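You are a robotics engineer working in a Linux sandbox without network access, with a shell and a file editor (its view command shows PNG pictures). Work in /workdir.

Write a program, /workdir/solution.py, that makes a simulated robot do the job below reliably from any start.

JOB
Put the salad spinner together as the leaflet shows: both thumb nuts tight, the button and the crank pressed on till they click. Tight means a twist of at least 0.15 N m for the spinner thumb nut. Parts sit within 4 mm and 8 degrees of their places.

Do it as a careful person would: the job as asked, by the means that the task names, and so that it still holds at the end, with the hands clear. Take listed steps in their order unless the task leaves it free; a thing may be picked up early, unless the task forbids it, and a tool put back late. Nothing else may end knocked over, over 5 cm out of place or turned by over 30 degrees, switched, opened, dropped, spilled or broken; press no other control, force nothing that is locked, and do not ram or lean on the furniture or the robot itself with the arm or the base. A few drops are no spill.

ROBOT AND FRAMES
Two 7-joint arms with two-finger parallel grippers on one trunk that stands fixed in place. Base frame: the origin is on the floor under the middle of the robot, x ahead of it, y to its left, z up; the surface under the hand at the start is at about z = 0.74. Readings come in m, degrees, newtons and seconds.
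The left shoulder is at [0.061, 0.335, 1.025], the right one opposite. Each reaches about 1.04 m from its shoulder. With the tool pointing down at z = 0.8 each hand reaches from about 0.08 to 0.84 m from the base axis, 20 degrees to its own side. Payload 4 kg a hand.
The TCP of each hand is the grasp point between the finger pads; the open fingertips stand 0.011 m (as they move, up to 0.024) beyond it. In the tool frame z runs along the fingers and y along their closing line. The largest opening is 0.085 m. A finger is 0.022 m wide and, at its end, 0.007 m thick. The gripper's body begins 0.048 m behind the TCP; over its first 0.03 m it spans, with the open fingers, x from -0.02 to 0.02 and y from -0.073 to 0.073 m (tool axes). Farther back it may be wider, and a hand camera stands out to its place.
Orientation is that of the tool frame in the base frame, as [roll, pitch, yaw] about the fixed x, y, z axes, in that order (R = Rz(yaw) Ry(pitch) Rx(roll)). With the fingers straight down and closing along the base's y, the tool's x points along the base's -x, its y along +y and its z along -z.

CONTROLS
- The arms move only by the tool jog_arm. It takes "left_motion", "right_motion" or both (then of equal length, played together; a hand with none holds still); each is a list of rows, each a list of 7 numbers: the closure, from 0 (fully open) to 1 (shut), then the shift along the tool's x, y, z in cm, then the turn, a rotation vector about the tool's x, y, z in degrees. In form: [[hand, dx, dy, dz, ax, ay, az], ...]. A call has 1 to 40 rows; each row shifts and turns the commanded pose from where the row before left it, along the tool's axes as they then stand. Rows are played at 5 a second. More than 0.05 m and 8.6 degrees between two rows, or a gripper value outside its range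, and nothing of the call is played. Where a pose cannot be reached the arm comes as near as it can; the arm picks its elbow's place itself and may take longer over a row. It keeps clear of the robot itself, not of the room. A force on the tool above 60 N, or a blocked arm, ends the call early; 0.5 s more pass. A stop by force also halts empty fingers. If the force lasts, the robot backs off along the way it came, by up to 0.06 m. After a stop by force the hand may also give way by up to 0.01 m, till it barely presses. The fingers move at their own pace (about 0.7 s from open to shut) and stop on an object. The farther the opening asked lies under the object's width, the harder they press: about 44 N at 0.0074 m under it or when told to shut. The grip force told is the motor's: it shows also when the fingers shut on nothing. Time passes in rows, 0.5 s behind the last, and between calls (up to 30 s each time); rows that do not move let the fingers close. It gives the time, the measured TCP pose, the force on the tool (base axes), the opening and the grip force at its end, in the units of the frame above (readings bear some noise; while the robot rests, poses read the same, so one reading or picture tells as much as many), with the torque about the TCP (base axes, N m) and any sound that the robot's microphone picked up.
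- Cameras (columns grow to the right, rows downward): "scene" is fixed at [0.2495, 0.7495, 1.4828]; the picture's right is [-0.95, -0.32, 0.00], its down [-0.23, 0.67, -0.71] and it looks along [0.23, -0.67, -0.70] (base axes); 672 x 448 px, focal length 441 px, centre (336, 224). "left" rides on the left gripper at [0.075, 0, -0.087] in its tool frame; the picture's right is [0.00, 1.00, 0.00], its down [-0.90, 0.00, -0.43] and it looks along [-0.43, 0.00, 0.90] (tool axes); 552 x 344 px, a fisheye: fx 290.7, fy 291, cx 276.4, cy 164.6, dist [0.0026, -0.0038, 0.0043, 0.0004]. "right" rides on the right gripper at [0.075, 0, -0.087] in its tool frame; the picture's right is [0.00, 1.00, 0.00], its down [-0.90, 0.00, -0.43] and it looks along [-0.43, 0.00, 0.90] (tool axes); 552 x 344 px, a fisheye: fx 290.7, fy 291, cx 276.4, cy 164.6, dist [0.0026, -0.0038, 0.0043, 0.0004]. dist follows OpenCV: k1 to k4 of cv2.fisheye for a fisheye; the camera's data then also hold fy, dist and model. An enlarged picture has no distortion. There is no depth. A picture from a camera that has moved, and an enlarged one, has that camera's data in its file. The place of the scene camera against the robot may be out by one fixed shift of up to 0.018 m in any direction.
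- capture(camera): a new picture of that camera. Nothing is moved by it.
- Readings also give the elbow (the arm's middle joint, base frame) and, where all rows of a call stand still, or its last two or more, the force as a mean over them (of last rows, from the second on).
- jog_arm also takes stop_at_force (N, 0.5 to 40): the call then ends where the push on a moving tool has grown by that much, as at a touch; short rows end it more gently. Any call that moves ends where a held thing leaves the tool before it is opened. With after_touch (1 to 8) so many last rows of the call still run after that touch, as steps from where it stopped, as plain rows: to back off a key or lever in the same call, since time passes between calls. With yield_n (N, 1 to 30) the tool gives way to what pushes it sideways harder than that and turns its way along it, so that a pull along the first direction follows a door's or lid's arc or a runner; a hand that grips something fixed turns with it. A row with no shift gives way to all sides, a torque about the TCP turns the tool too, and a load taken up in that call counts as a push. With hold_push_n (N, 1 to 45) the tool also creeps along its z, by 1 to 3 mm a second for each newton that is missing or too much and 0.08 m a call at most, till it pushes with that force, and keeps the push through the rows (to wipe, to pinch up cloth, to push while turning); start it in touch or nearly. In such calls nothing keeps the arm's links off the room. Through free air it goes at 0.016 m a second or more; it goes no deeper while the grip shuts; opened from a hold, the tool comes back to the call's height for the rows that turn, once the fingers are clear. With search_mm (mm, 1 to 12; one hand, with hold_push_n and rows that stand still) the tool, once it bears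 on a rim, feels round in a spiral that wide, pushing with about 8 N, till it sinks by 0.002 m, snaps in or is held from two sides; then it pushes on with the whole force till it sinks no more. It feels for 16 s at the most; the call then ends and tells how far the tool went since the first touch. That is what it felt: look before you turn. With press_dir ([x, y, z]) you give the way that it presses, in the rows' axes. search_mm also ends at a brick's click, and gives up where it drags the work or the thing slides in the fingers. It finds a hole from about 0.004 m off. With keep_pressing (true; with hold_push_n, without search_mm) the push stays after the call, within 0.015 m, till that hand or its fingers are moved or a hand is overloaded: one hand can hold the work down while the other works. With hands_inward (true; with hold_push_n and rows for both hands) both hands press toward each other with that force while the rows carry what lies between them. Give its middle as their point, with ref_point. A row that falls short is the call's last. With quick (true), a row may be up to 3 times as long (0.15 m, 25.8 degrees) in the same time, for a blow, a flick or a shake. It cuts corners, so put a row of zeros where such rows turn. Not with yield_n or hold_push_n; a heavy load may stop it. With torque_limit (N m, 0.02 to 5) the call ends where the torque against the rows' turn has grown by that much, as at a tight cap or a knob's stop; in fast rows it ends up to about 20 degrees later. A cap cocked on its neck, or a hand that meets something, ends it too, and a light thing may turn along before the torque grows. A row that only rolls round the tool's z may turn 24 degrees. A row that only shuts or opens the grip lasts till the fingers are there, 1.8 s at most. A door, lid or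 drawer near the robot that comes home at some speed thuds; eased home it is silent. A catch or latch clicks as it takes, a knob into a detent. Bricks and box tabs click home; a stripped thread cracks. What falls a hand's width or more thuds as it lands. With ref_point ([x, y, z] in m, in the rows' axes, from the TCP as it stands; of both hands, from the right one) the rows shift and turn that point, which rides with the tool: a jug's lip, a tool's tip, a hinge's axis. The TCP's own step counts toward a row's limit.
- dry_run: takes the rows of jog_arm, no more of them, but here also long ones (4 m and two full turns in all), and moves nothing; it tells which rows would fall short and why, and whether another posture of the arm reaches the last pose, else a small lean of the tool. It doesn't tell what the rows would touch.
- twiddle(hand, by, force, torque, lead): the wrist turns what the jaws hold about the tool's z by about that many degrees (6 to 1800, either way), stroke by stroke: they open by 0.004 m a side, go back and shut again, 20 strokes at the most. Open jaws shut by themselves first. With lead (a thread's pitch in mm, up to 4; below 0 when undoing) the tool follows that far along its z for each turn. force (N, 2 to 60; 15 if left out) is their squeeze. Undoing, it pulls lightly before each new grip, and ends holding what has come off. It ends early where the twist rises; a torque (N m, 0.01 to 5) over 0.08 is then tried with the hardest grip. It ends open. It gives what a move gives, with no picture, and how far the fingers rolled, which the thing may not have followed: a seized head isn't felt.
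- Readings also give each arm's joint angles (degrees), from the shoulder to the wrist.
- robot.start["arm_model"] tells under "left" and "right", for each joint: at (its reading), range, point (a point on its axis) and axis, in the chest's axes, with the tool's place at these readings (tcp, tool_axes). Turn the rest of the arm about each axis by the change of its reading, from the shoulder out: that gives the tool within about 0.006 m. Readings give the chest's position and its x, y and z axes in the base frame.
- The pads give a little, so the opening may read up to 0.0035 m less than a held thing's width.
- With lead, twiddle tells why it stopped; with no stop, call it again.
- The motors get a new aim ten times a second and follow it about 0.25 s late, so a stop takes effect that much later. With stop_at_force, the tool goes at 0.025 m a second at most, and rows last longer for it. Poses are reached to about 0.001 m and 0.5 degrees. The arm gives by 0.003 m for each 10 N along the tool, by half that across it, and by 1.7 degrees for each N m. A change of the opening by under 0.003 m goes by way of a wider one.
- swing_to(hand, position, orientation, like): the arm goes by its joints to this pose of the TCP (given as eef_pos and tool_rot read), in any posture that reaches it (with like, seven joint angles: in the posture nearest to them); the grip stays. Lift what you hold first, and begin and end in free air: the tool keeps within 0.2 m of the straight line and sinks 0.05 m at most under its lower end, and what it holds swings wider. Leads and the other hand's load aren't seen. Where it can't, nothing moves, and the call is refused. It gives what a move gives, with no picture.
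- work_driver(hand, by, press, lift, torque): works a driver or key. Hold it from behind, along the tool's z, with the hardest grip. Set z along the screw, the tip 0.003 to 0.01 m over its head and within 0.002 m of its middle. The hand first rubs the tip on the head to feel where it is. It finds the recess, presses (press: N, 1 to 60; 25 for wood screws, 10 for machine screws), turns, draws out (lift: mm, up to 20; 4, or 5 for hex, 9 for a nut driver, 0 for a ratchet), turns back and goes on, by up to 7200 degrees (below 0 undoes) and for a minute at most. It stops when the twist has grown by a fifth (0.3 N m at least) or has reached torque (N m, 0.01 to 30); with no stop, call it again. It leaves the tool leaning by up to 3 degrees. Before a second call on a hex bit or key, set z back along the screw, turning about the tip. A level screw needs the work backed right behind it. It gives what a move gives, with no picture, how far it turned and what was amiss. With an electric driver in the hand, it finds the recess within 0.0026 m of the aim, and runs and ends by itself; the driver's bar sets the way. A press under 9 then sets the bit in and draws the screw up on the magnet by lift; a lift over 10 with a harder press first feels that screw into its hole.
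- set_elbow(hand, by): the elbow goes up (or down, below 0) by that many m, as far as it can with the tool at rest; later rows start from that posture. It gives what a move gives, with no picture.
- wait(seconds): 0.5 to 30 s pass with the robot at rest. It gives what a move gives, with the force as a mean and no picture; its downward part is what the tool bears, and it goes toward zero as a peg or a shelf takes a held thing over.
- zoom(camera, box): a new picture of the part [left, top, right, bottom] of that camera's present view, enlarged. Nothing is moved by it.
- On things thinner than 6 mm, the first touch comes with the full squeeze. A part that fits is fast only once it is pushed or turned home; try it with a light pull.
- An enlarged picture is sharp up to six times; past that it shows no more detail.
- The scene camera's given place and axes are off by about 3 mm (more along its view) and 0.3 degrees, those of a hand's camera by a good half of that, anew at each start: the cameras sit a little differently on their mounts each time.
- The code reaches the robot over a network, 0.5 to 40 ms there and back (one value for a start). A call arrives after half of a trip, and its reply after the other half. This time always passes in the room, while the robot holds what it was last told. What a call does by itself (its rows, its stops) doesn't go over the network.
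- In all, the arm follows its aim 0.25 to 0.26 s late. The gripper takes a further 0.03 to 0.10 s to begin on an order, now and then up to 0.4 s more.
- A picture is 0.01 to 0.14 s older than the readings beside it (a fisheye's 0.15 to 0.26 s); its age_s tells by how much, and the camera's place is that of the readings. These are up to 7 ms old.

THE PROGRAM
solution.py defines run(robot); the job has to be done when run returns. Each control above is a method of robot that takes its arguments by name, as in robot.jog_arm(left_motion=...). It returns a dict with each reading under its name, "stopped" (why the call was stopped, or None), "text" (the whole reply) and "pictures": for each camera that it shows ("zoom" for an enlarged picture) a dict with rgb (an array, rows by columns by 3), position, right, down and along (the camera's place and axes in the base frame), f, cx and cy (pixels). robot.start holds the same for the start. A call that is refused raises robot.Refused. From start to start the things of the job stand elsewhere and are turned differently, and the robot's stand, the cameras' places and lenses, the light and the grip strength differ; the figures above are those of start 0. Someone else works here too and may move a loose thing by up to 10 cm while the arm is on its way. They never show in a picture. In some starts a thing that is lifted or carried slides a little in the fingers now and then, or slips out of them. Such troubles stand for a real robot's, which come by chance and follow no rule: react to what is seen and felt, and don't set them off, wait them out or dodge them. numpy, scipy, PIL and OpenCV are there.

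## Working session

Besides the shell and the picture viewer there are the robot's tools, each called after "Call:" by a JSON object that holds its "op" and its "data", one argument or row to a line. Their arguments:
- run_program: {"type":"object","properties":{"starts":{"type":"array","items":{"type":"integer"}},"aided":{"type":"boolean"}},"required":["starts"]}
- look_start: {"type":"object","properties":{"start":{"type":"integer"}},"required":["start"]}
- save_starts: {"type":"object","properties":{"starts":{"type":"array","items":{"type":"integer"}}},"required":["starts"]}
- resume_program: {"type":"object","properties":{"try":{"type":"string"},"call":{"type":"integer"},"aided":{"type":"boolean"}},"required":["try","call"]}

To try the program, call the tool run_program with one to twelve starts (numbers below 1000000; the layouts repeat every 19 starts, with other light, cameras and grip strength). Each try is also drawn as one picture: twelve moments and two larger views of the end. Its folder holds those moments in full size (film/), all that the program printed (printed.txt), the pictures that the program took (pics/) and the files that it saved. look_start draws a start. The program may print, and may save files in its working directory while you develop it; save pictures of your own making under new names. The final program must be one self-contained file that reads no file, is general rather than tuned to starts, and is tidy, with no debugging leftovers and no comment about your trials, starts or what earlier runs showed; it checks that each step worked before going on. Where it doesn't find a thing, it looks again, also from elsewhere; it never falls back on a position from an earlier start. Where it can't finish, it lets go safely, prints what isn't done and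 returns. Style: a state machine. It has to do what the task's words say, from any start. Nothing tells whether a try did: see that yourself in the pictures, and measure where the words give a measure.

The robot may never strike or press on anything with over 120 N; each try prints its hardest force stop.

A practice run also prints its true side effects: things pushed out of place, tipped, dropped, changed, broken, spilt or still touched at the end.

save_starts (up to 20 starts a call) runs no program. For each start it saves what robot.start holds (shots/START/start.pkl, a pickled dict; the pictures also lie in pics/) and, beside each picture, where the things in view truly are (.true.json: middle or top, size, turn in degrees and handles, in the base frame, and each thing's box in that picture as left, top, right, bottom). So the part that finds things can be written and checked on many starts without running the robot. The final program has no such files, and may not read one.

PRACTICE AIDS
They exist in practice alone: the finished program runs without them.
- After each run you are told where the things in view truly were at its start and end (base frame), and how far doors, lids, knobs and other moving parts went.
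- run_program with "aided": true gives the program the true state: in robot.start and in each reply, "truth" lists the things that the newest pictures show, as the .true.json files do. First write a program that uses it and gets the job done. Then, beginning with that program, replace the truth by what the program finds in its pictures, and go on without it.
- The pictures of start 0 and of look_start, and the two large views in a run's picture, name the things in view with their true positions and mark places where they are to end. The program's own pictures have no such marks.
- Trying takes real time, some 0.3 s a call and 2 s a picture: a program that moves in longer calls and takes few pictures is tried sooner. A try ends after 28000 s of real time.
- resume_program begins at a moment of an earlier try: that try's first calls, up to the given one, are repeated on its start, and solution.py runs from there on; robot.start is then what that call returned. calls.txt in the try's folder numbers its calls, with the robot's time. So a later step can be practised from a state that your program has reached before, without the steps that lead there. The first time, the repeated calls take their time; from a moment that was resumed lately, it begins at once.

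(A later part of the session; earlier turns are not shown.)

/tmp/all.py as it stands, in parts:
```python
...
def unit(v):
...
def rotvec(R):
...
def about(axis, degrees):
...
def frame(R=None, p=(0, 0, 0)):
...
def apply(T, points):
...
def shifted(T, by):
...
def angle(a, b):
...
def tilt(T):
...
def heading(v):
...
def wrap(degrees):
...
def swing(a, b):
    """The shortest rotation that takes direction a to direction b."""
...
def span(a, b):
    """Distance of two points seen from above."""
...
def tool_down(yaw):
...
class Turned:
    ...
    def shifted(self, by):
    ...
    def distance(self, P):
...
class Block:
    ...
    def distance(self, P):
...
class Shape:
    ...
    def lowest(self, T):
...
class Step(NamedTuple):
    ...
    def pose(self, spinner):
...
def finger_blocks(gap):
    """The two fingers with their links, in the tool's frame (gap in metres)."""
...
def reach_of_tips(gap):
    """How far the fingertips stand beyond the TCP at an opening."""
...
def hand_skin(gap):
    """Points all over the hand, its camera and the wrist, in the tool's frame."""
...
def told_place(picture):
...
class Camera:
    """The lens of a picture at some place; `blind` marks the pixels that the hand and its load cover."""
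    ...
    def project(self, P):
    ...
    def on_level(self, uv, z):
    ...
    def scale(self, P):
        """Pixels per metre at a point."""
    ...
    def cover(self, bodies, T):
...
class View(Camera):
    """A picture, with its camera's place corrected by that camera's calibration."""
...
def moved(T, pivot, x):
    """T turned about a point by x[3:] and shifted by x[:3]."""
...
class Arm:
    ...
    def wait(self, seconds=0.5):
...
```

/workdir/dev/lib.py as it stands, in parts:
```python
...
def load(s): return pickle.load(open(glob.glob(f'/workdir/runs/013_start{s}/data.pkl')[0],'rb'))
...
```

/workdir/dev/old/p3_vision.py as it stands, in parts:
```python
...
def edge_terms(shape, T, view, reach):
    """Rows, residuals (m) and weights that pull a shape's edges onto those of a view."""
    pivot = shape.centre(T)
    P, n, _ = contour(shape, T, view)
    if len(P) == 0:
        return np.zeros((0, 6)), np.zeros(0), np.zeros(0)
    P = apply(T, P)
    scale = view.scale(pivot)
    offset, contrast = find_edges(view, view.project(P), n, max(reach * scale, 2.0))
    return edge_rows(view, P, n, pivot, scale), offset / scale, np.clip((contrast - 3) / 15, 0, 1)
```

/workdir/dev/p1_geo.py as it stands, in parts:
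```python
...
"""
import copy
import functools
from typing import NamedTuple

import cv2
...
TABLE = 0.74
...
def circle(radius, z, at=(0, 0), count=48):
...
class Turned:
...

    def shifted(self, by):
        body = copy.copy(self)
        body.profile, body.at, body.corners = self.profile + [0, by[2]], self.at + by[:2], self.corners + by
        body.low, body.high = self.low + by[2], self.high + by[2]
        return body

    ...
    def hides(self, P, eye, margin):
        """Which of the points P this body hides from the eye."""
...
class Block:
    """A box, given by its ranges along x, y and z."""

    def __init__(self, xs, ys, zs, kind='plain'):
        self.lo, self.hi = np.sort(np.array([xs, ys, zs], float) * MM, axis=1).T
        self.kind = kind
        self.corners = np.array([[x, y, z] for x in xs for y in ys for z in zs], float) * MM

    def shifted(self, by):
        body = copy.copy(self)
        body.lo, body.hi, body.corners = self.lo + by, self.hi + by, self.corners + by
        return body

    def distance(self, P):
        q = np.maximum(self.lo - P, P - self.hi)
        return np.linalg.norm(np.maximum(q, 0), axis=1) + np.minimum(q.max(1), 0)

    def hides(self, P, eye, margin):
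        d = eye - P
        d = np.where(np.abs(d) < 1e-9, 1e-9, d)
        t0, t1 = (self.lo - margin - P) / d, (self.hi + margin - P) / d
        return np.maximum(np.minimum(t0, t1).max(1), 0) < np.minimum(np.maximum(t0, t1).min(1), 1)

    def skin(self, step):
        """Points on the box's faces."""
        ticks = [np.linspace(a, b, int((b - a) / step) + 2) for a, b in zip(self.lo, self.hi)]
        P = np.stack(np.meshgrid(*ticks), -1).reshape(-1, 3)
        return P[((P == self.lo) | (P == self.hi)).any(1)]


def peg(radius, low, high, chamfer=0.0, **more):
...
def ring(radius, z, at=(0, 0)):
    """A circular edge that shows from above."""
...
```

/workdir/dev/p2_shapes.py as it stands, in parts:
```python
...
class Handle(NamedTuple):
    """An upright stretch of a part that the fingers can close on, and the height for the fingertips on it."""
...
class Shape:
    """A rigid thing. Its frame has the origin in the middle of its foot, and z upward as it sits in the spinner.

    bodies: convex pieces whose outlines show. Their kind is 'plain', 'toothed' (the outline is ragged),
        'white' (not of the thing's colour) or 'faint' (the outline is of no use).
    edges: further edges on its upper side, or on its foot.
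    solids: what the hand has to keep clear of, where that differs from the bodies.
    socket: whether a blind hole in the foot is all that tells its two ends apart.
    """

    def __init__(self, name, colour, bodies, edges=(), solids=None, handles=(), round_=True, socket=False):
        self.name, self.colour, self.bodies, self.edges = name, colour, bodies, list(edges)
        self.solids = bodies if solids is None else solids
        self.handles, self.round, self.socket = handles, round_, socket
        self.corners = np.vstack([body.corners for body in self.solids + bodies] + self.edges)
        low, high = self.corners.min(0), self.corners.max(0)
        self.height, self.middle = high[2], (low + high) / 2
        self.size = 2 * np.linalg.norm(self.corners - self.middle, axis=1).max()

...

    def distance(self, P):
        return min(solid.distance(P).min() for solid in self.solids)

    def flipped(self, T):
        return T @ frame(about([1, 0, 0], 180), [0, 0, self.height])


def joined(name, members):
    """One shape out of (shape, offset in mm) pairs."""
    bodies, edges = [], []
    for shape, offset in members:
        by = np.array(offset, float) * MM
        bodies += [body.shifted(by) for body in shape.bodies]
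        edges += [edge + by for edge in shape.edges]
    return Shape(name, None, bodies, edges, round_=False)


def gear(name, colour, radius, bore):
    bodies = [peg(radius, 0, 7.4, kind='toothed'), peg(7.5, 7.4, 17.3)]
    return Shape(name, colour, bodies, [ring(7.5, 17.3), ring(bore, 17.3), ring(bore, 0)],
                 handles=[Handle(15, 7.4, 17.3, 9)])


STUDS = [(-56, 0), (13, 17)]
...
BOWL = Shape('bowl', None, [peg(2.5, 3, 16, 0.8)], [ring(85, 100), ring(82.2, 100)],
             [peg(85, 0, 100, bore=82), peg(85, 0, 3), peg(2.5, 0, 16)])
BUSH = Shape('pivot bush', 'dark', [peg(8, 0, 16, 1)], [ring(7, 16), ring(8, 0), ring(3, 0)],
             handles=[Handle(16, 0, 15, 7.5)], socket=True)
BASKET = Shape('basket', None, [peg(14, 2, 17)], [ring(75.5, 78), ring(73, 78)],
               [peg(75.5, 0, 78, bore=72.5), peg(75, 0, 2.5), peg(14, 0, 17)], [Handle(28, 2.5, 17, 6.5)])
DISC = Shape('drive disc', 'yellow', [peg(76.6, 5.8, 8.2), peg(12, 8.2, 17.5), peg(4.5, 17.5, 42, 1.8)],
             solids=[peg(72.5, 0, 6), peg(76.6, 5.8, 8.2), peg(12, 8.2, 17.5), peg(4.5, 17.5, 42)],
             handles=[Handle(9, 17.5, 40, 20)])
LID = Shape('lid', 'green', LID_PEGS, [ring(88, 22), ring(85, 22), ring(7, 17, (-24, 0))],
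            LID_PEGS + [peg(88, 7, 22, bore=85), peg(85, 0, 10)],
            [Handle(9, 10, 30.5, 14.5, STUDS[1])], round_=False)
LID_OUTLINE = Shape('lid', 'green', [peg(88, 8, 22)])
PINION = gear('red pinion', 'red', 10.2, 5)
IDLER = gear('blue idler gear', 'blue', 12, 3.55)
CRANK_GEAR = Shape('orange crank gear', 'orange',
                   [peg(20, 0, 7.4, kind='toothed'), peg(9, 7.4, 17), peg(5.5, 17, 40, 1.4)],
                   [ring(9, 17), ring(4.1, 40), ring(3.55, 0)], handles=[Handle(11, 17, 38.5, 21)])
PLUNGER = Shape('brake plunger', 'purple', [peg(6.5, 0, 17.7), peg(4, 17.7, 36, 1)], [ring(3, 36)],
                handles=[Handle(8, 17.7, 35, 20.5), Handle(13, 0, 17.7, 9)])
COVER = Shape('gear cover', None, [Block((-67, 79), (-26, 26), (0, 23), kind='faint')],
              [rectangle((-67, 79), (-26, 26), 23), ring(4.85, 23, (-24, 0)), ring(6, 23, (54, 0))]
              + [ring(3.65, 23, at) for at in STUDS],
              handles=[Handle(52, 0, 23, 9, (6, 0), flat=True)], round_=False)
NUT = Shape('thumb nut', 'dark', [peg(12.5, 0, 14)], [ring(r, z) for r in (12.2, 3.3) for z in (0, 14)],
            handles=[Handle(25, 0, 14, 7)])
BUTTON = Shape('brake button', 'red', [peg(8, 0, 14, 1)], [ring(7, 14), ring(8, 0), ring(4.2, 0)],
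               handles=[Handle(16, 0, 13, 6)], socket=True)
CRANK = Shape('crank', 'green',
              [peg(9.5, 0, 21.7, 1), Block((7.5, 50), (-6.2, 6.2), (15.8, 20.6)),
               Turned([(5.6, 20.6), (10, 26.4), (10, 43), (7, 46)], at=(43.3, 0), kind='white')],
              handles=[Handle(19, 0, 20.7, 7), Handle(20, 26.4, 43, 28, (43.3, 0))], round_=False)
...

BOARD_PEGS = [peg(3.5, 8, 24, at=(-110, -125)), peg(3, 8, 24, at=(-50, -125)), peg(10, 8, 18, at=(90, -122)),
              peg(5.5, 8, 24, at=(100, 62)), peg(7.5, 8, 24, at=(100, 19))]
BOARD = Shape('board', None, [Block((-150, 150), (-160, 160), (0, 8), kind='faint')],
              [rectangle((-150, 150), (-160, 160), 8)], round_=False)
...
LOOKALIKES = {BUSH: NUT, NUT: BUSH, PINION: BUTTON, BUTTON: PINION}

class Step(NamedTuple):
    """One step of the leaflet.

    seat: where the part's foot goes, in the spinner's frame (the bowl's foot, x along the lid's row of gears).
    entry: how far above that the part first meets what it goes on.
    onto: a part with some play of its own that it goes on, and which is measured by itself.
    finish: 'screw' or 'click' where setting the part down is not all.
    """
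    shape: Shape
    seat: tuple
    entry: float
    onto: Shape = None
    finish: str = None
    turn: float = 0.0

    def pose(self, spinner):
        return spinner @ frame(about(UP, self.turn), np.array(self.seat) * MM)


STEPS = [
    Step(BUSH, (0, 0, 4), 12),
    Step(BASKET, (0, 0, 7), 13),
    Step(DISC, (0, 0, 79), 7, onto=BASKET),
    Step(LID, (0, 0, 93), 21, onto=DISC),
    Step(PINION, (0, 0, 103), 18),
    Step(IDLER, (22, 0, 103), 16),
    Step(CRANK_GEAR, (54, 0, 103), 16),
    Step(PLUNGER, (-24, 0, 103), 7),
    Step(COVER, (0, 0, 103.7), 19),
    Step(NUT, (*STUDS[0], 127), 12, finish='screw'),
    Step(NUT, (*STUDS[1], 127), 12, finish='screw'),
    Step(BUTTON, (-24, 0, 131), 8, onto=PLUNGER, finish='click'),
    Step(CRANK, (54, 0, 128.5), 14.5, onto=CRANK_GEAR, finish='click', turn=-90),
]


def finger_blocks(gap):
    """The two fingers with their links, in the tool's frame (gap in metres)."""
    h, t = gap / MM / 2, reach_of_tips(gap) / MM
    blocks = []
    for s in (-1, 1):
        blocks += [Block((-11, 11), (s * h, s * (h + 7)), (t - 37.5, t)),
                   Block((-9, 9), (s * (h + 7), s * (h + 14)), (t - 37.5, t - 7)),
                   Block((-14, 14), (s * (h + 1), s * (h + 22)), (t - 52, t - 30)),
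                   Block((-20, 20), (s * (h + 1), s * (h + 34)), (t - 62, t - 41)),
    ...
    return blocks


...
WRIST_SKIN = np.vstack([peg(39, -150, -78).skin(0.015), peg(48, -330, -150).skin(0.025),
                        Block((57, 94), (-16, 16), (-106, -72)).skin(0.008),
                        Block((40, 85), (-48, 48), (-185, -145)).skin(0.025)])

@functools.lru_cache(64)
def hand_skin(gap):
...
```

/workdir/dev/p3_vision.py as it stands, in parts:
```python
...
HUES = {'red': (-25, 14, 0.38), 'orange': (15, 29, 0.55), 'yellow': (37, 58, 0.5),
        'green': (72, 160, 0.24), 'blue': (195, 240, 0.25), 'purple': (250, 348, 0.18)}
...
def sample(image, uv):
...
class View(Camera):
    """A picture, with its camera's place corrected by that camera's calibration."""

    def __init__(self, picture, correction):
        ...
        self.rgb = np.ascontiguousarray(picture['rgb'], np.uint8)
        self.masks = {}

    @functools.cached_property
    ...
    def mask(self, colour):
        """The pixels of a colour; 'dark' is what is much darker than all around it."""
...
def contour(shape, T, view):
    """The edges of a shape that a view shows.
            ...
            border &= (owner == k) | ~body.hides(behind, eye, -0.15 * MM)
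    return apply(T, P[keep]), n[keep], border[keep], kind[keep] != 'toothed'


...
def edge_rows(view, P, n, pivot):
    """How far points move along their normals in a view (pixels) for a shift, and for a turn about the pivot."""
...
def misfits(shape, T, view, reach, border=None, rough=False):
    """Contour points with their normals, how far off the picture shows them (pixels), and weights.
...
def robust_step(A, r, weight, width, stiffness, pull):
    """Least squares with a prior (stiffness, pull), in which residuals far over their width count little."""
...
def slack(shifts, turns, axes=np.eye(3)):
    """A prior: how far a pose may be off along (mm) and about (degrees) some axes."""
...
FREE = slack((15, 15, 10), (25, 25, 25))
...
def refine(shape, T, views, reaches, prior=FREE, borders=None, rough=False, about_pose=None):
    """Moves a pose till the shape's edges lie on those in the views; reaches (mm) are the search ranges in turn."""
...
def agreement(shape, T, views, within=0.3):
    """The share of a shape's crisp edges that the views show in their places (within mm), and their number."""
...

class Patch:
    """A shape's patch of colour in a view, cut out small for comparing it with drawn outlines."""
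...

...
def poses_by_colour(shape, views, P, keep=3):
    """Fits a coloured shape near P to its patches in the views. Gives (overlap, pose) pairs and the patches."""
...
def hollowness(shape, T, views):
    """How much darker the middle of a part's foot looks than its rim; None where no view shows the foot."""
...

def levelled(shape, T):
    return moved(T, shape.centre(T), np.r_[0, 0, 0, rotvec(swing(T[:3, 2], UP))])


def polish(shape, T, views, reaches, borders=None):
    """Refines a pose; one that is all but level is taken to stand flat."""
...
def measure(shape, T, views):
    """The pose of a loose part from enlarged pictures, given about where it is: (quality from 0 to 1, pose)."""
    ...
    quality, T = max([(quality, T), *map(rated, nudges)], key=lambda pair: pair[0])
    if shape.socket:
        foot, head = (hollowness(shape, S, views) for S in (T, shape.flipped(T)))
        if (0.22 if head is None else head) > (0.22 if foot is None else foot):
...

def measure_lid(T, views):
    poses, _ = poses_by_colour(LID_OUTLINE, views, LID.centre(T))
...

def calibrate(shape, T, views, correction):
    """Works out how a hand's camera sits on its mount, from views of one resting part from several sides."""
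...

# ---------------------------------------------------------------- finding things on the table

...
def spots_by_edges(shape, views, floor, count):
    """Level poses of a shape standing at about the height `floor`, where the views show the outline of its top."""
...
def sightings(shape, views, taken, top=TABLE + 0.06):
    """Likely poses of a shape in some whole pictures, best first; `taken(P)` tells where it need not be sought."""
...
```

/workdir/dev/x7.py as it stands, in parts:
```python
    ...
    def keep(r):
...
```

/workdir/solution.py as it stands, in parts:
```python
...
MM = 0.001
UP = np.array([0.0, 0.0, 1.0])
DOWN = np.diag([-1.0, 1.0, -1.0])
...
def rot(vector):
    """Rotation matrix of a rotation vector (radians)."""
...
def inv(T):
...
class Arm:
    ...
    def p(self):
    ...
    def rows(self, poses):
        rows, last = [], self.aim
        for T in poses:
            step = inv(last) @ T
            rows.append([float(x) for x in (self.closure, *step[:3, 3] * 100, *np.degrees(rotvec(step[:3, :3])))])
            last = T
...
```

```bash
cd /workdir/dev; cp p4_arm.py old/p4_arm_b.py; cat > p4_arm.py <<'E'


# ---------------------------------------------------------------- the arms

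class Trouble(Exception):
    """A step did not work out; the text says how."""


def lean_and_yaw(R):
    lean = rotvec(swing(-UP, R[:, 2]))
    return lean, heading(-(rot(-lean) @ R)[:, 0])


def backed(T, by):
    """A pose of the hand drawn back along its fingers."""
    return shifted(T, -by * T[:3, 2])


def between(A, B, share):
    turn = rotvec(A[:3, :3].T @ B[:3, :3])
    return frame(A[:3, :3] @ rot(turn * share), A[:3, 3] + (B[:3, 3] - A[:3, 3]) * share)


def straight(A, B, step):
    """Poses from A to B, close enough to be the rows of a move."""
    turn = np.degrees(np.linalg.norm(rotvec(A[:3, :3].T @ B[:3, :3])))
    count = int(np.ceil(max(np.linalg.norm(B[:3, 3] - A[:3, 3]) / step, turn / 8.2, 1e-6)))
    return [between(A, B, k / count) for k in range(1, count + 1)]


class Arm:
    """An arm with its hand and camera. T is the tool's pose as read, aim the pose that it is told to keep."""
    OPEN = 0.085

    def __init__(self, robot, side):
        self.robot, self.side = robot, side
        model = robot.start['arm_model'][side]
        joints = np.array(model['point']) @ np.array(robot.start['chest axes']) + robot.start['chest position']
        self.shoulder, self.outward = joints[1], np.sign(joints[1, 1])
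        self.upper, self.fore = np.linalg.norm(joints[3] - joints[1]), np.linalg.norm(joints[5] - joints[3])
        self.wrist = np.linalg.norm(np.array(model['tcp']) - model['point'][5])
        self.roll_sign = np.sign(np.dot(model['axis'][6], model['tool_axes'][2]))
        self.read(robot.start)
        self.aim, self.closure, self.at_rest = self.T, 0.0, True
        self.lens = robot.start['pictures'][side]
        self.mount, self.correction = inv(self.T) @ told_place(self.lens), np.eye(4)

    def read(self, reply):
        key = self.side + '_'
        R = Rotation.from_euler('xyz', reply[key + 'tool_rot'], degrees=True).as_matrix()
        self.T, self.gap = frame(R, reply[key + 'eef_pos']), reply[key + 'finger_gap']
        self.force, self.moment = np.array(reply[key + 'force']), np.array(reply[key + 'moment'])
        self.winding = 180 - self.roll_sign * reply[key + 'joint angles'][6]
        self.text = reply['text']
        return reply

    def bearing(self, T):
        return heading(T[:3, 3] - self.wrist * T[:3, 2] - self.shoulder)

    def posture(self, T):
        """With the elbow at its highest: the wrist's distance, its bend, the last joint's winding (0 to 360)
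        and the forearm's roll."""
        z = T[:3, 2]
        out = T[:3, 3] - self.wrist * z - self.shoulder
        d = np.linalg.norm(out)
        hinge = unit(np.cross(UP, out))
        a = (self.upper ** 2 - self.fore ** 2 + d * d) / (2 * d)
        elbow = out / d * a + np.cross(out / d, hinge) * np.sqrt(max(self.upper ** 2 - a * a, 0))
        fore = unit(out - elbow)
        m = unit(np.cross(fore, z))
        winding = -np.degrees(np.arctan2(np.cross(m, T[:3, 1]) @ z, m @ T[:3, 1])) % 360
        return d, angle(fore, z), winding, angle(m, hinge)

    def effort(self, T):
        """The cost of a pose: next to nothing for an easy one, about 15 at the limit of a joint."""
        d, bend, winding, roll = self.posture(T)
        elbow_out = (180 - winding) * self.outward
        strain = max(0, (0.31 - d) / 0.052, (d - self.upper - self.fore + 0.09) / 0.075, (bend - 90) / 22,
                     (35 - bend) / 22, (elbow_out - 80) / 55, (-elbow_out - 95) / 60, (roll - 80) / 40)
        return 5 * strain ** 2 + 10 * strain ** 6 + 0.003 * abs(winding - 180)

    def way_to(self, B):
        """A straight way to a pose that turns the hand the way round that its last joint allows."""
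        A = self.aim
        (lean_a, yaw_a), (lean_b, yaw_b) = lean_and_yaw(A[:3, :3]), lean_and_yaw(B[:3, :3])
        likely = self.posture(B)[2] - self.winding + wrap(self.bearing(B) - self.bearing(A))
        turn = likely + wrap(yaw_b - yaw_a - likely)
        d = B[:3, 3] - A[:3, 3]
        sweep = np.hypot(turn, np.degrees(np.linalg.norm(lean_b - lean_a)))
        count = int(np.ceil(max(np.linalg.norm(d) / 0.038, sweep / 7.5, 1e-6)))
        return [frame(rot(lean_a + (lean_b - lean_a) * s) @ tool_down(yaw_a + turn * s), A[:3, 3] + d * s)
                for s in np.arange(count + 1) / count]

    def play(self, poses, **options):
        """Moves through the poses. Tells whether the move was stopped on the way."""
        for first in range(0, len(poses), 40):
            rows = []
            for T in poses[first:first + 40]:
                step = inv(self.aim if not rows else last) @ T
                rows.append([self.closure, *map(float, np.r_[step[:3, 3] * 100, np.degrees(rotvec(step[:3, :3]))])])
                last = T
            reply = self.read(self.robot.jog_arm(**{self.side + '_motion': rows}, **options))
            self.at_rest = False
            if reply['stopped'] or np.linalg.norm(self.T[:3, 3] - last[:3, 3]) > 0.01 or 'out of reach' in self.text:
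                self.aim = self.T
                return True
            self.aim = last
        return False

    def follow(self, poses, **options):
        """Moves through free air, and takes up half of what the arm is off at the end."""
        if self.play(poses, **options):
            raise Trouble(f'the {self.side} arm was stopped on its way')
        self.aim = between(self.aim, self.T, 0.5)

    def move(self, T, step=0.03, **options):
        self.follow(straight(self.aim, T, step), **options)

    def feel(self, T, force=5.0, step=MM):
        """Moves slowly toward a pose. Tells whether it met something."""
        return self.play(straight(self.aim, T, step), stop_at_force=force)

    def twist(self, degrees, per_row, lead=0.0, **options):
        """Rolls the hand about its fingers, going `lead` ahead for each turn. Tells whether it was stopped."""
        count = int(np.ceil(abs(degrees) / per_row))
        turns = np.arange(1, count + 1) * degrees / count
        return self.play([self.aim @ frame(about(UP, a), UP * lead * a / 360) for a in turns], **options)

    def open_with_next_move(self, gap):
        self.closure = float(np.clip(1 - gap / self.OPEN, 0, 1))

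    def set_gap(self, gap):
        self.open_with_next_move(gap)
        self.play([self.aim])

    def rest(self):
        if not self.at_rest:
            self.read(self.robot.wait(seconds=0.5))
            self.at_rest = True

    def raise_elbow(self):
        self.read(self.robot.set_elbow(hand=self.side, by=0.3))
        self.at_rest = False

    def camera(self, T):
        return Camera(self.lens, T @ self.mount @ self.correction)

    def look(self, P=None, size=0.0):
        """A view of the hand's camera: the whole of it, or enlarged to show `size` around the point P."""
        self.rest()
        if P is None:
            picture = self.robot.capture(camera=self.side)['pictures'][self.side]
        else:
            camera = self.camera(self.T)
            extent = np.array([camera.width, camera.height])
            half = int(np.clip(size / 2 * camera.scale(P), 46, camera.height // 2 - 1))
            u, v = (int(x) for x in np.clip(camera.project(P), half, extent - half))
            picture = self.robot.zoom(camera=self.side, box=[u - half, v - half, u + half, v + half])['pictures']['zoom']
        view = View(picture, self.correction)
        view.cover(finger_blocks(self.gap), self.T)
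        return view
E
cat > p5_plan.py <<'E'


# ---------------------------------------------------------------- the things on the table

class Thing:
    """Something on the table: its shape and its pose (None while it is not found)."""

    def __init__(self, shape, T=None):
        self.shape, self.T = shape, T
        self.measured = False

    @property
    def centre(self):
        return self.shape.centre(self.T)


def penalty(distance, margin):
    """The cost of coming near something: 0 outside the margin, 18 at a touch."""
    closeness = max(1 - np.min(distance / margin, initial=1.0), 0)
    return 3 * closeness ** 2 + 60 * max(closeness - 0.75, 0)


class Obstacles:
    """What the hand has to keep clear of. To the right and ahead, the room beyond the things is not known to be free."""

    def __init__(self, things):
        self.things = [thing for thing in things if thing.T is not None]
        corners = [apply(thing.T, thing.shape.corners) for thing in self.things]
        self.boxes = [(P.min(0) - 0.025, P.max(0) + 0.025) for P in corners]
        self.columns = [(thing.centre[:2], np.linalg.norm(P - thing.centre, axis=1).max(), P[:, 2].max())
                        for thing, P in zip(self.things, corners)]
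        middles = np.array([thing.centre for thing in self.things] or [[0.6, -0.3, 0]])
        self.right, self.far = middles[:, 1].min() - 0.085, middles[:, 0].max() + 0.085

    def crowding(self, P, margin):
        """The cost for some points of the hand to be where they are."""
        height = P[:, 2] - TABLE
        beyond = max(self.right - P[:, 1].min(), np.max((P[:, 0] - self.far - 0.2 * height) * (height < 0.28)), 0)
        cost = penalty(height, margin) + 100 * beyond
        low, high = P.min(0), P.max(0)
        for thing, (a, b) in zip(self.things, self.boxes):
            if (low < b).all() and (a < high).all():
                near = ((a < P) & (P < b)).all(1)
                Q = apply(inv(thing.T), P[near])
                cost += sum(penalty(solid.distance(Q), margin[near]) for solid in thing.shape.solids if len(Q))
        return cost

    def cost(self, hand, width, gap):
        """The cost for the hand to be somewhere and to work its fingers between two openings."""
        skin, margin = hand_skin(width, gap)
        return self.crowding(apply(hand, skin), margin)

    def lift(self, P):
        """How far some points have to be raised to pass over everything."""
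        needed = TABLE + 0.026 - P[:, 2].min()
        for middle, radius, top in self.columns:
            over = np.linalg.norm(P[:, :2] - middle, axis=1) < min(radius, 0.09) + 0.025
            needed = max(needed, top - P[over, 2].min(initial=9.0))
        return needed + 0.016

    def hidden(self, P, eyes, radius):
        """For each eye, how much the things block its sight of a ball (0: not at all)."""
        lines = P + unit(eyes - P)[:, None] * np.arange(radius + 0.004, 0.16, 0.003)[:, None]
        blocked = np.zeros(len(eyes))
        for thing in self.things:
            if 0.03 < thing.shape.size < 0.3 and span(thing.centre, P) < 0.2:
                Q = apply(inv(thing.T), lines.reshape(-1, 3))
                nearest = np.min([solid.distance(Q).reshape(len(eyes), -1).min(1) for solid in thing.shape.solids], 0)
                blocked += np.clip(1 - nearest / radius, 0, 1)
        return blocked


# ---------------------------------------------------------------- planning

HOPELESS = 22.0


def looking_pose(x, y, z, lean=0, yaw=180):
    """The hand pointing down and, by `lean`, toward its camera's side."""
    return frame(about(UP, yaw) @ about([0, 1, 0], lean) @ DOWN, [x, y, z])


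def aimed(arm, T, P, pixel):
    """T shifted sideways so that the point P shows at a pixel of the hand's camera."""
    return shifted(T, P - arm.camera(T).on_level(pixel, P[2]))


def vantage_pair(arm, P, size, obstacles, z):
    """Two easy poses at the height z from which the hand's camera sees a thing from different sides."""
    poses = []
    for lean in (0, 18):
        T = looking_pose(0, 0, z, lean)
        camera = arm.camera(T)
        half = min(max(size / 2 * camera.f[0] / (camera.eye[2] - P[2]), 46), 120)
        poses += [aimed(arm, T, P, (camera.c[0] + u, v)) for u in (-150, -75, 0, 75, 150) for v in (60, 120, 175)
                  if half <= v <= max(250 - half, 120)]
    eyes = np.array([arm.camera(T).eye for T in poses])
    costs = 12 * obstacles.hidden(P, eyes, min(size / 2, 0.02))
    for k, T in enumerate(poses):
        costs[k] += (4 * arm.effort(T) + 0.3 * abs(angle(eyes[k] - P, UP) - 20) + 0.1 * angle(T[:3, 2], -UP)
                     + 900 * max(0, obstacles.right + 0.105 - T[1, 3]) + 60 * max(0, arm.outward * (P[1] - T[1, 3]) - 0.1))
    pairs = itertools.permutations(range(len(poses)), 2)
    a, b = min(pairs, key=lambda pair: costs[pair[0]] + costs[pair[1]] + 15 * span(poses[pair[0]][:, 3], arm.T[:, 3])
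               + abs(angle(eyes[pair[0]] - P, eyes[pair[1]] - P) - 33))
    return poses[a], poses[b]


class Grasp(NamedTuple):
    """How a part is held: the tool's pose in the part's frame, and the openings (m) to hold it and to reach for it."""
    hand: np.ndarray
    handle: Handle
    width: float
    gap: float

    @property
    def release(self):
        return self.width + 0.008

    def centred(self, held):
        """The part's pose in the tool's frame, as the closing fingers leave it."""
        pivot = apply(held, np.r_[self.handle.at, (self.handle.low + self.handle.high) / 2] * MM)
        if self.handle.flat:
            turn = swing(held[:3, 1], [0, np.sign(held[1, 1]), 0])
        else:
            turn = swing(held[:3, 2], unit(held[:3, 2] * [1, 0, 1]))
        return moved(held, pivot, np.r_[0, -pivot[1], 0, rotvec(turn)])


@functools.lru_cache(None)
def holds(handle, lean):
    """Ways to lay the pads on a handle, closing along its y, with the fingers leaning against it: (cost, tool pose)."""
    middle, reach = (handle.low + handle.high) / 2, reach_of_tips(handle.width * MM)
    axis = np.outer(np.arange(handle.low + 0.25, handle.high, 0.5), UP) * MM
    R, found = about([0, 1, 0], lean) @ DOWN, []
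    for aside, deeper in itertools.product((0, -4, 4, -7, 7), (0, -2, 2, -4, 4, 6)):
        hand = frame(R, UP * middle * MM + R @ [aside * MM, 0, (middle - handle.tips + deeper) * MM - reach])
        x, _, z = apply(inv(hand), axis).T
        length = 0.5 * np.sum((np.abs(x) < 0.0105) & (z < reach))
        share = length / (handle.high - handle.tips)
        if length > 4.5 and share > 0.4:
            found.append((0.12 * abs(aside) + 0.2 * abs(deeper) + 3 * max(0, 1 - share), hand))
    return found


def ways_to_hold(arm, thing, leans, steepest):
    """The ways for an arm to reach for a thing: (cost, handle, lean, turn about the handle in the part's frame)."""
    for rank, handle in enumerate(thing.shape.handles):
        for turn in range(0, 360, 180 if handle.flat else 10):
            around = frame(about(UP, turn), np.r_[handle.at, 0] * MM)
            for lean in leans:
                if holds(handle, lean):
                    hand = thing.T @ around @ holds(handle, lean)[0][1]
                    slant = angle(hand[:3, 2], -UP)
                    if slant <= steepest:
                        yield rank + 0.012 * slant + arm.effort(hand), handle, lean, around


def cost_of_taking(thing, hand, handle, obstacles):
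    """The cost of closing the fingers on a thing at a pose in its frame, and the grasp with the best opening."""
    width, best = handle.width * MM, (np.inf, None)
    inside = np.array([np.r_[handle.at, (handle.low + handle.high) / 2] * MM])
    for extra, cost in ((0.014, 0.0), (0.008, 0.8)):
        if cost < best[0]:
            shut, opened = (apply(hand, hand_skin(gap, gap)[0]) for gap in (width, width + extra))
            for solid in thing.shape.solids:
                P = opened if solid.distance(inside)[0] < 0 else np.vstack([shut, opened])
                cost += penalty(solid.distance(P), 1.5 * MM)
            cost += obstacles.cost(thing.T @ hand, width, width + extra)
            best = min(best, (cost, Grasp(hand, handle, width, width + extra)), key=lambda pair: pair[0])
    return best


def cheapest(options, further_cost):
    """Of (cost, option) pairs, the one with the least total; further_cost(option, budget) gives (cost, result)."""
    least, best = HOPELESS, None
    for cost, option in sorted(options, key=lambda pair: pair[0]):
        if cost >= least:
            break
        more, result = further_cost(option, least - cost)
        if cost + more < least:
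            least, best = cost + more, result
    return least, best


def plan_seating(arm, shape, hand, width, seat, obstacles):
    """The cost of setting a held part into its seat, and its pose there: a round part may have any turn."""
    poses = [seat @ frame(about(UP, turn)) for turn in (range(0, 360, 10) if shape.round else [0])]
    return cheapest([(arm.effort(T @ hand), T) for T in poses],
                    lambda T, _: (obstacles.cost(T @ hand, width, width + 0.008), T))


def plan_fitting(arm, thing, seat, obstacles):
    """A grasp with which a thing can be taken from where it is and set into its seat; None where there is none."""
    options, seatings = [], {}
    for cost, handle, lean, around in ways_to_hold(arm, thing, range(-30, 31, 10), 50):
        if handle is thing.shape.handles[0]:
            options += [(cost + 0.05 * abs(lean) + more, (handle, lean, k, around))
                        for k, (more, _) in enumerate(holds(handle, lean))]

    def further_cost(option, budget):
        handle, lean, k, around = option
        hand = around @ holds(handle, lean)[k][1]
        key = (lean, k, 0 if thing.shape.round else heading(around[:, 0]))
        if key in seatings and seatings[key] >= budget:
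            return budget, None
        cost, grasp = cost_of_taking(thing, hand, handle, obstacles)
        if cost < budget and key not in seatings:
            seatings[key] = plan_seating(arm, thing.shape, hand, grasp.width, seat, obstacles)[0]
        return cost + seatings.get(key, 0), grasp

    return cheapest(options, further_cost)[1]


def resting_attitudes(thing, closing):
    """How a thing may be put down so that it is easier to take next time: (cost, rotation) pairs."""
    if thing.shape is CRANK:
        better, halfway = [(0, CRANK_AT_REST)], [about([1, 0, 0], a) for a in (-90, 90)]
    elif thing.shape.size > 0.1:
        better, halfway = [(0, np.eye(3))], []
    else:
        better = [(cost, about(closing, a * s)) for cost, a in ((0, 0), (2.5, 12), (7, 24)) for s in (-1, 1)]
        halfway = [about(closing, a) for a in (-95, 95)]
    return better + [(8, R) for R in halfway if tilt(thing.T) > 108]


def plan_turning(arm, thing, obstacles):
    """A grasp with which a thing can be put down in a better attitude, and that attitude; None where there is none."""
    options, floor = [], Obstacles([])
    for cost, handle, lean, around in ways_to_hold(arm, thing, range(-180, 180, 8), 68):
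        if abs((thing.T @ around)[2, 1]) < 0.3:
            for extra, R in resting_attitudes(thing, around[:3, 1]):
                slant = angle(R @ around[:3, :3] @ holds(handle, lean)[0][1][:3, 2], -UP)
                options += [(cost + extra + more + 0.012 * slant, (handle, around @ hand, R))
                            for more, hand in holds(handle, lean) if slant <= 68]

    def further_cost(option, budget):
        handle, hand, R = option
        down = frame(R, [0.4, 0, TABLE - thing.shape.lowest(frame(R))])
        cost = floor.cost(down @ hand, handle.width * MM, handle.width * MM + 0.008)
        more, grasp = cost_of_taking(thing, hand, handle, obstacles) if cost < budget else (0, None)
        return cost + more, (grasp, R)

    return cheapest(options, further_cost)[1]


def plan_putting_down(arm, shape, hand, width, R, spots, obstacles, natural_yaw):
    """A pose for a held part with the attitude R (and any yaw) at one of some (cost, point) spots."""
    margin = np.full(len(shape.corners), 0.02)
    standing = Obstacles([thing for thing in obstacles.things if thing.shape is not BOARD])
    options = []
    for yaw in range(0, 360, 20):
        turned = about(UP, yaw) @ R
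        offset = np.r_[(turned @ shape.middle)[:2], shape.lowest(frame(turned))]
        awkward = 0 if shape.round else 0.03 * max(0, abs(wrap(yaw - natural_yaw)) - 30)
        for cost, P in spots:
            T = frame(turned, P - offset)
            options.append((cost + awkward + 0.004 * abs(wrap(heading((T @ hand)[:, 0]) - heading(arm.T[:, 0]))), T))

    def further_cost(T, budget):
        cost = arm.effort(T @ hand)
        if cost < budget:
            corners = apply(T, shape.corners)
            cost += standing.crowding(np.maximum(corners, [-9, -9, TABLE + 0.021]), margin)
            cost += obstacles.cost(T @ hand, width, width + 0.008) if cost < budget else 0
        return cost, T

    return cheapest(options, further_cost)[1]
E
```

```text
(no output)
```

```bash
cd /workdir/dev; python3 - <<'E'
s=open('p1_geo.py').read()
s=s.replace("import copy\nimport functools\n","import functools\nimport itertools\n")
i=s.index("    def shifted(self, by):\n        body = copy.copy(self)\n        body.profile"); j=s.index("    def distance(self, P):\n        radial")
s=s[:i]+s[j:]
i=s.index("    def shifted(self, by):\n        body = copy.copy(self)\n        body.lo"); j=s.index("    def distance(self, P):\n        q = np.max")
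s=s[:i]+s[j:]
open('p1_geo.py','w').write(s)

s=open('p2_shapes.py').read()
i=s.index("def joined("); j=s.index("def gear(")
s=s[:i]+s[j:]
s=s.replace("""    socket: whether a blind hole in the foot is all that tells its two ends apart.
""","""    socket: whether a blind hole in the foot is all that tells its two ends apart.
    piece_of: the shapes that it is a piece of.
""")
s=s.replace("""    def __init__(self, name, colour, bodies, edges=(), solids=None, handles=(), round_=True, socket=False):
""","""    def __init__(self, name, colour, bodies, edges=(), solids=None, handles=(), round_=True, socket=False,
                 piece_of=()):
""")
s=s.replace("self.handles, self.round, self.socket = handles, round_, socket","self.handles, self.round, self.socket, self.piece_of = handles, round_, socket, (self, *piece_of)")
i=s.index("    def distance(self, P):\n        return min(solid"); j=s.index("    def flipped")
s=s[:i]+s[j:]
s=s.replace("NUT = Shape('thumb nut', 'dark', [peg(12.5, 0, 14)], [ring(r, z) for r in (12.2, 3.3) for z in (0, 14)],\n            handles=[Handle(25, 0, 14, 7)])",
"NUT = Shape('thumb nut', 'dark', [peg(12.5, 2, 14)], [ring(12.2, 14), ring(3.3, 14), ring(3.3, 0)],\n            handles=[Handle(25, 2, 14, 7)])")
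s=s.replace("BOARD_PEGS = [","""STUD = Shape('stud', None, [peg(3, 34, 46, 1)], [ring(2, 46)], piece_of=[LID])
COVERED_LID = Shape('covered lid', None, [], LID.edges[:2] + [edge + UP * 10.7 * MM for edge in COVER.edges],
                    round_=False, piece_of=[LID, COVER])

BOARD_PEGS = [""")
i=s.index("class Step("); j=s.index("def finger_blocks")
s=s[:i]+'''class Step(NamedTuple):
    """One step of the leaflet.

    seat: where the part's foot goes, in the spinner's frame (the bowl's foot, x along the lid's row of gears).
    entry, rest: how far above that the part first meets what it goes on, and where it comes to rest by itself.
    onto: what it goes on, with its place, where that is worth measuring by itself.
    finish: 'screw' or 'press' where setting the part down is not all.
    """
    shape: Shape
    seat: tuple
    entry: float
    rest: float = 0.0
    onto: tuple = None
    finish: str = None
    turn: float = 0.0

    def pose(self, spinner):
        return spinner @ frame(about(UP, self.turn), np.array(self.seat) * MM)


LID_HEIGHT = 93
STEPS = [
    Step(BUSH, (0, 0, 4), 12),
    Step(BASKET, (0, 0, 7), 13),
    Step(DISC, (0, 0, 79), 7, onto=(BASKET, (0, 0, 7))),
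    Step(LID, (0, 0, LID_HEIGHT), 21, onto=(DISC, (0, 0, 79))),
    Step(PINION, (0, 0, 103), 18, onto=(DISC, (0, 0, 79))),
    Step(IDLER, (22, 0, 103), 16),
    Step(CRANK_GEAR, (54, 0, 103), 16),
    Step(PLUNGER, (-24, 0, 103), 7),
    Step(COVER, (0, 0, 103.7), 19),
    *(Step(NUT, (*at, 127), 12, 6, (STUD, (*at, LID_HEIGHT)), 'screw') for at in STUDS),
    Step(BUTTON, (-24, 0, 131), 8, 1.3, (PLUNGER, (-24, 0, 103)), 'press'),
    Step(CRANK, (54, 0, 128.5), 14.5, 3.8, (CRANK_GEAR, (54, 0, 103)), 'press', -90),
]


'''+s[j:]
i=s.index("@functools.lru_cache(64)")
s=s[:i]+'''@functools.lru_cache(None)
def hand_skin(shut, opened):
    """Points all over the hand (in the tool's frame) as it works between two openings, and a margin for each."""
    blocks = zip(finger_blocks(opened) + finger_blocks(shut)[::5], [2.5, 3.5, 5, 7, 10] * 2 + [2.5] * 2)
    P = np.vstack([block.skin(step * MM) for block, step in blocks] + [WRIST_SKIN])
    return P, np.clip(0.0065 - 0.06 * P[:, 2], 0.005, 0.02)
'''
open('p2_shapes.py','w').write(s)

s=open('p3_vision.py').read()
s=s.replace('''    """A picture, with its camera's place corrected by that camera's calibration."""''','''    """A picture, with its camera's place corrected by its calibration. `screens` are things that may hide others."""''')
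s=s.replace("        self.masks = {}\n","        self.masks, self.screens = {}, []\n")
s=s.replace("""    return apply(T, P[keep]), n[keep], border[keep], kind[keep] != 'toothed'
""","""    P = apply(T, P)
    for thing in view.screens:
        if thing.shape not in shape.piece_of:
            Q, eye = apply(inv(thing.T), P), apply(inv(thing.T), view.eye)
            for solid in thing.shape.solids:
                keep &= bool(solid.bore) | ~solid.hides(Q, eye, -0.3 * MM)
    return P[keep], n[keep], border[keep], kind[keep] != 'toothed'
""")
s=s.replace('''class Patch:''','''def presence(shape, T, views):
    """How surely the views show a shape at a pose (0 to 1), going by its edges and by the colour within them."""
    if shape.colour in HUES:
        shown = []
        for view in views:
            P, n, _, crisp = contour(shape, T, view)
            inward = view.project(P) - n * MM * view.scale(shape.centre(T))
            shown.append(sample(view.mask(shape.colour), inward[crisp]) if crisp.any() else [])
        if np.sum(np.concatenate(shown)) < 0.3 * len(np.concatenate(shown)):
            return 0.0
    return agreement(shape, T, views, 0.45)[0]


def best_fit(shape, starts, views, prior, reaches=(2, 1.3, 0.8, 0.5)):
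    """Refines some poses of a shape; gives the presence of the best one, and that pose."""
    poses = [refine(shape, T, views, reaches, prior) for T in starts]
    return max(((presence(shape, T, views), T) for T in poses), key=lambda pair: pair[0])


class Patch:''')
old=s[s.index("    if shape.socket:\n        foot, head"):s.index("def measure_lid")]
s=s.replace(old,'''    if upside_down(shape, T, views):
        T = polish(shape, shape.flipped(T), views, (0.7, 0.5))
    return quality, T


''')
s=s.replace('''def levelled(''','''def upside_down(shape, T, views):
    """Whether the views show a part's socket at the end that T takes for its head."""
    if not shape.socket:
        return False
    foot, head = (hollowness(shape, S, views) for S in (T, shape.flipped(T)))
    return (0.22 if head is None else head) > (0.22 if foot is None else foot)


def levelled(''')
old=s[s.index("def calibrate("):s.index("# ---------------------------------------------------------------- finding")]
s=s.replace(old,'''def adjust_mount(shape, T, views, correction, reaches, borders=None):
    """Refines a pose together with the correction of the camera's place on its mount."""
    prior = np.zeros((12, 12))
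    prior[:6, :6], prior[6:, 6:] = FREE, slack((1.5, 1.5, 1.5), (0.2, 0.2, 0.2))
    for reach in np.array(reaches) * MM:
        pivot, terms = shape.centre(T), []
        for view, border in zip(views, borders or [None] * len(views)):
            P, n, offset, weight = misfits(shape, T, view, reach, border, border is not None)
            own, axes = -edge_rows(view, P, n, view.eye), view.T[:3, :3]
            rows = np.c_[edge_rows(view, P, n, pivot), own[:, :3] @ axes, own[:, 3:] @ axes]
            terms.append((rows, offset, weight, np.full(len(P), max(0.4 * reach * view.scale(pivot), 1.5))))
        pull = np.r_[np.zeros(6), -correction[:3, 3], -rotvec(correction[:3, :3])]
        x = robust_step(*(np.concatenate(column) for column in zip(*terms)), prior, pull)
        T, correction = moved(T, pivot, x[:6]), correction @ frame(rot(x[9:]), x[6:9])
        for view in views:
            view.T = view.told @ correction
    return T, correction


def calibration(shape, T, views):
    """How a hand's camera sits on its mount, from views of the disc or the lid from several sides; None if unclear."""
    outline = LID_OUTLINE if shape is LID else shape
    poses, patches = poses_by_colour(outline, views, shape.centre(T))
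    if len(patches) < len(views):
        return None
    T, correction = adjust_mount(outline, poses[0][1], views, np.eye(4), (6, 4, 3, 2, 1.5), [p.border for p in patches])
    T, correction = adjust_mount(shape, measure(shape, T, views)[1], views, correction, (1.5, 1, 0.7, 0.5, 0.4, 0.4))
    return correction if min(agreement(shape, T, [view], 0.5)[0] for view in views) > 0.5 else None


''')
open('p3_vision.py','w').write(s)

s=open('p1_geo.py').read()
s=s.replace('''    """A box, given by its ranges along x, y and z."""
''','''    """A box, given by its ranges along x, y and z."""
    bore = 0.0
''')
open('p1_geo.py','w').write(s)

s=open('p4_arm.py').read()
s=s.replace("        self.read(robot.start)\n","        self.snaps = 0\n        self.read(robot.start)\n")
s=s.replace("        self.text = reply['text']\n","        self.snaps += 'snap' in reply['text']\n")
s=s.replace("""            if reply['stopped'] or np.linalg.norm(self.T[:3, 3] - last[:3, 3]) > 0.01 or 'out of reach' in self.text:
""","""            if reply['stopped'] or 'out of reach' in reply['text'] or np.abs(self.T - last)[:3, 3].max() > 0.01:
""")
s=s.replace("""            rows = []
            for T in poses[first:first + 40]:
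                step = inv(self.aim if not rows else last) @ T
""","""            rows, last = [], self.aim
            for T in poses[first:first + 40]:
                step = inv(last) @ T
""")
s=s.replace("""        return self.play(straight(self.aim, T, step), stop_at_force=force)
""","""        met = self.play(straight(self.aim, T, step), stop_at_force=force)
        self.aim = between(self.aim, self.T, 0.5)
        return met
""")
open('p4_arm.py','w').write(s)

s=open('p5_plan.py').read()
old=s[s.index("class Obstacles:"):s.index("    def crowding")]
s=s.replace(old,'''class Obstacles:
    """What the hand has to keep clear of: some things, and the room to the right of y = right and beyond x = far."""

    def __init__(self, things, right=-9.0, far=9.0):
        self.things, self.right, self.far = [thing for thing in things if thing.T is not None], right, far
        corners = [apply(thing.T, thing.shape.corners) for thing in self.things]
        self.boxes = [(P.min(0) - 0.025, P.max(0) + 0.025) for P in corners]
        self.columns = [(thing.centre[:2], np.hypot(*(P - thing.centre).T[:2]).max(), P[:, 2].max())
                        for thing, P in zip(self.things, corners)]

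''')
s=s.replace("< min(radius, 0.09) + 0.025","< radius + 0.025")
s=s.replace("def ways_to_hold(arm, thing, leans, steepest):\n    \"\"\"The ways for an arm to reach for a thing: (cost, handle, lean, turn about the handle in the part's frame).\"\"\"",
 "def ways_to_hold(arm, thing, leans, steepest):\n    \"\"\"The ways for an arm to reach for a thing: (cost, handle, lean, turn about the handle in the part's frame).\"\"\"")
s=s.replace("""                        yield rank + 0.012 * slant + arm.effort(hand), handle, lean, around""",
"""                        tried = sum(np.linalg.norm(rotvec(hand[:3, :3].T @ R)) < 0.5 for R in thing.failed)
                        yield rank + 0.012 * slant + 3 * tried + arm.effort(hand), handle, lean, around""")
s=s.replace('''    """Something on the table: its shape and its pose (None while it is not found)."""''','''    """Something on the table: its shape, its pose (None till it is found) and the attitudes of failed grasps."""''')
s=s.replace("        self.measured = False\n","        self.measured, self.failed = False, []\n")
open('p5_plan.py','w').write(s)
E
cat > p6_job.py <<'E'


# ---------------------------------------------------------------- the job

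LID_YAW = -90
LOOKING_HEIGHT = 1.04
SWEEP = {'left': (0.38, 0.13), 'right': (-0.34, -0.1)}
PECKS = np.vstack([np.zeros((2, 3)), circle(1.3 * MM, 0, count=6), circle(2.6 * MM, 0, count=10)])
PITCH = 1 * MM
TIGHT = 0.24
TROUBLES_PER_STEP = 8


class Cell:
    """The two arms and what is known of the table, with the moves and looks that the job is made of."""

    def __init__(self, robot):
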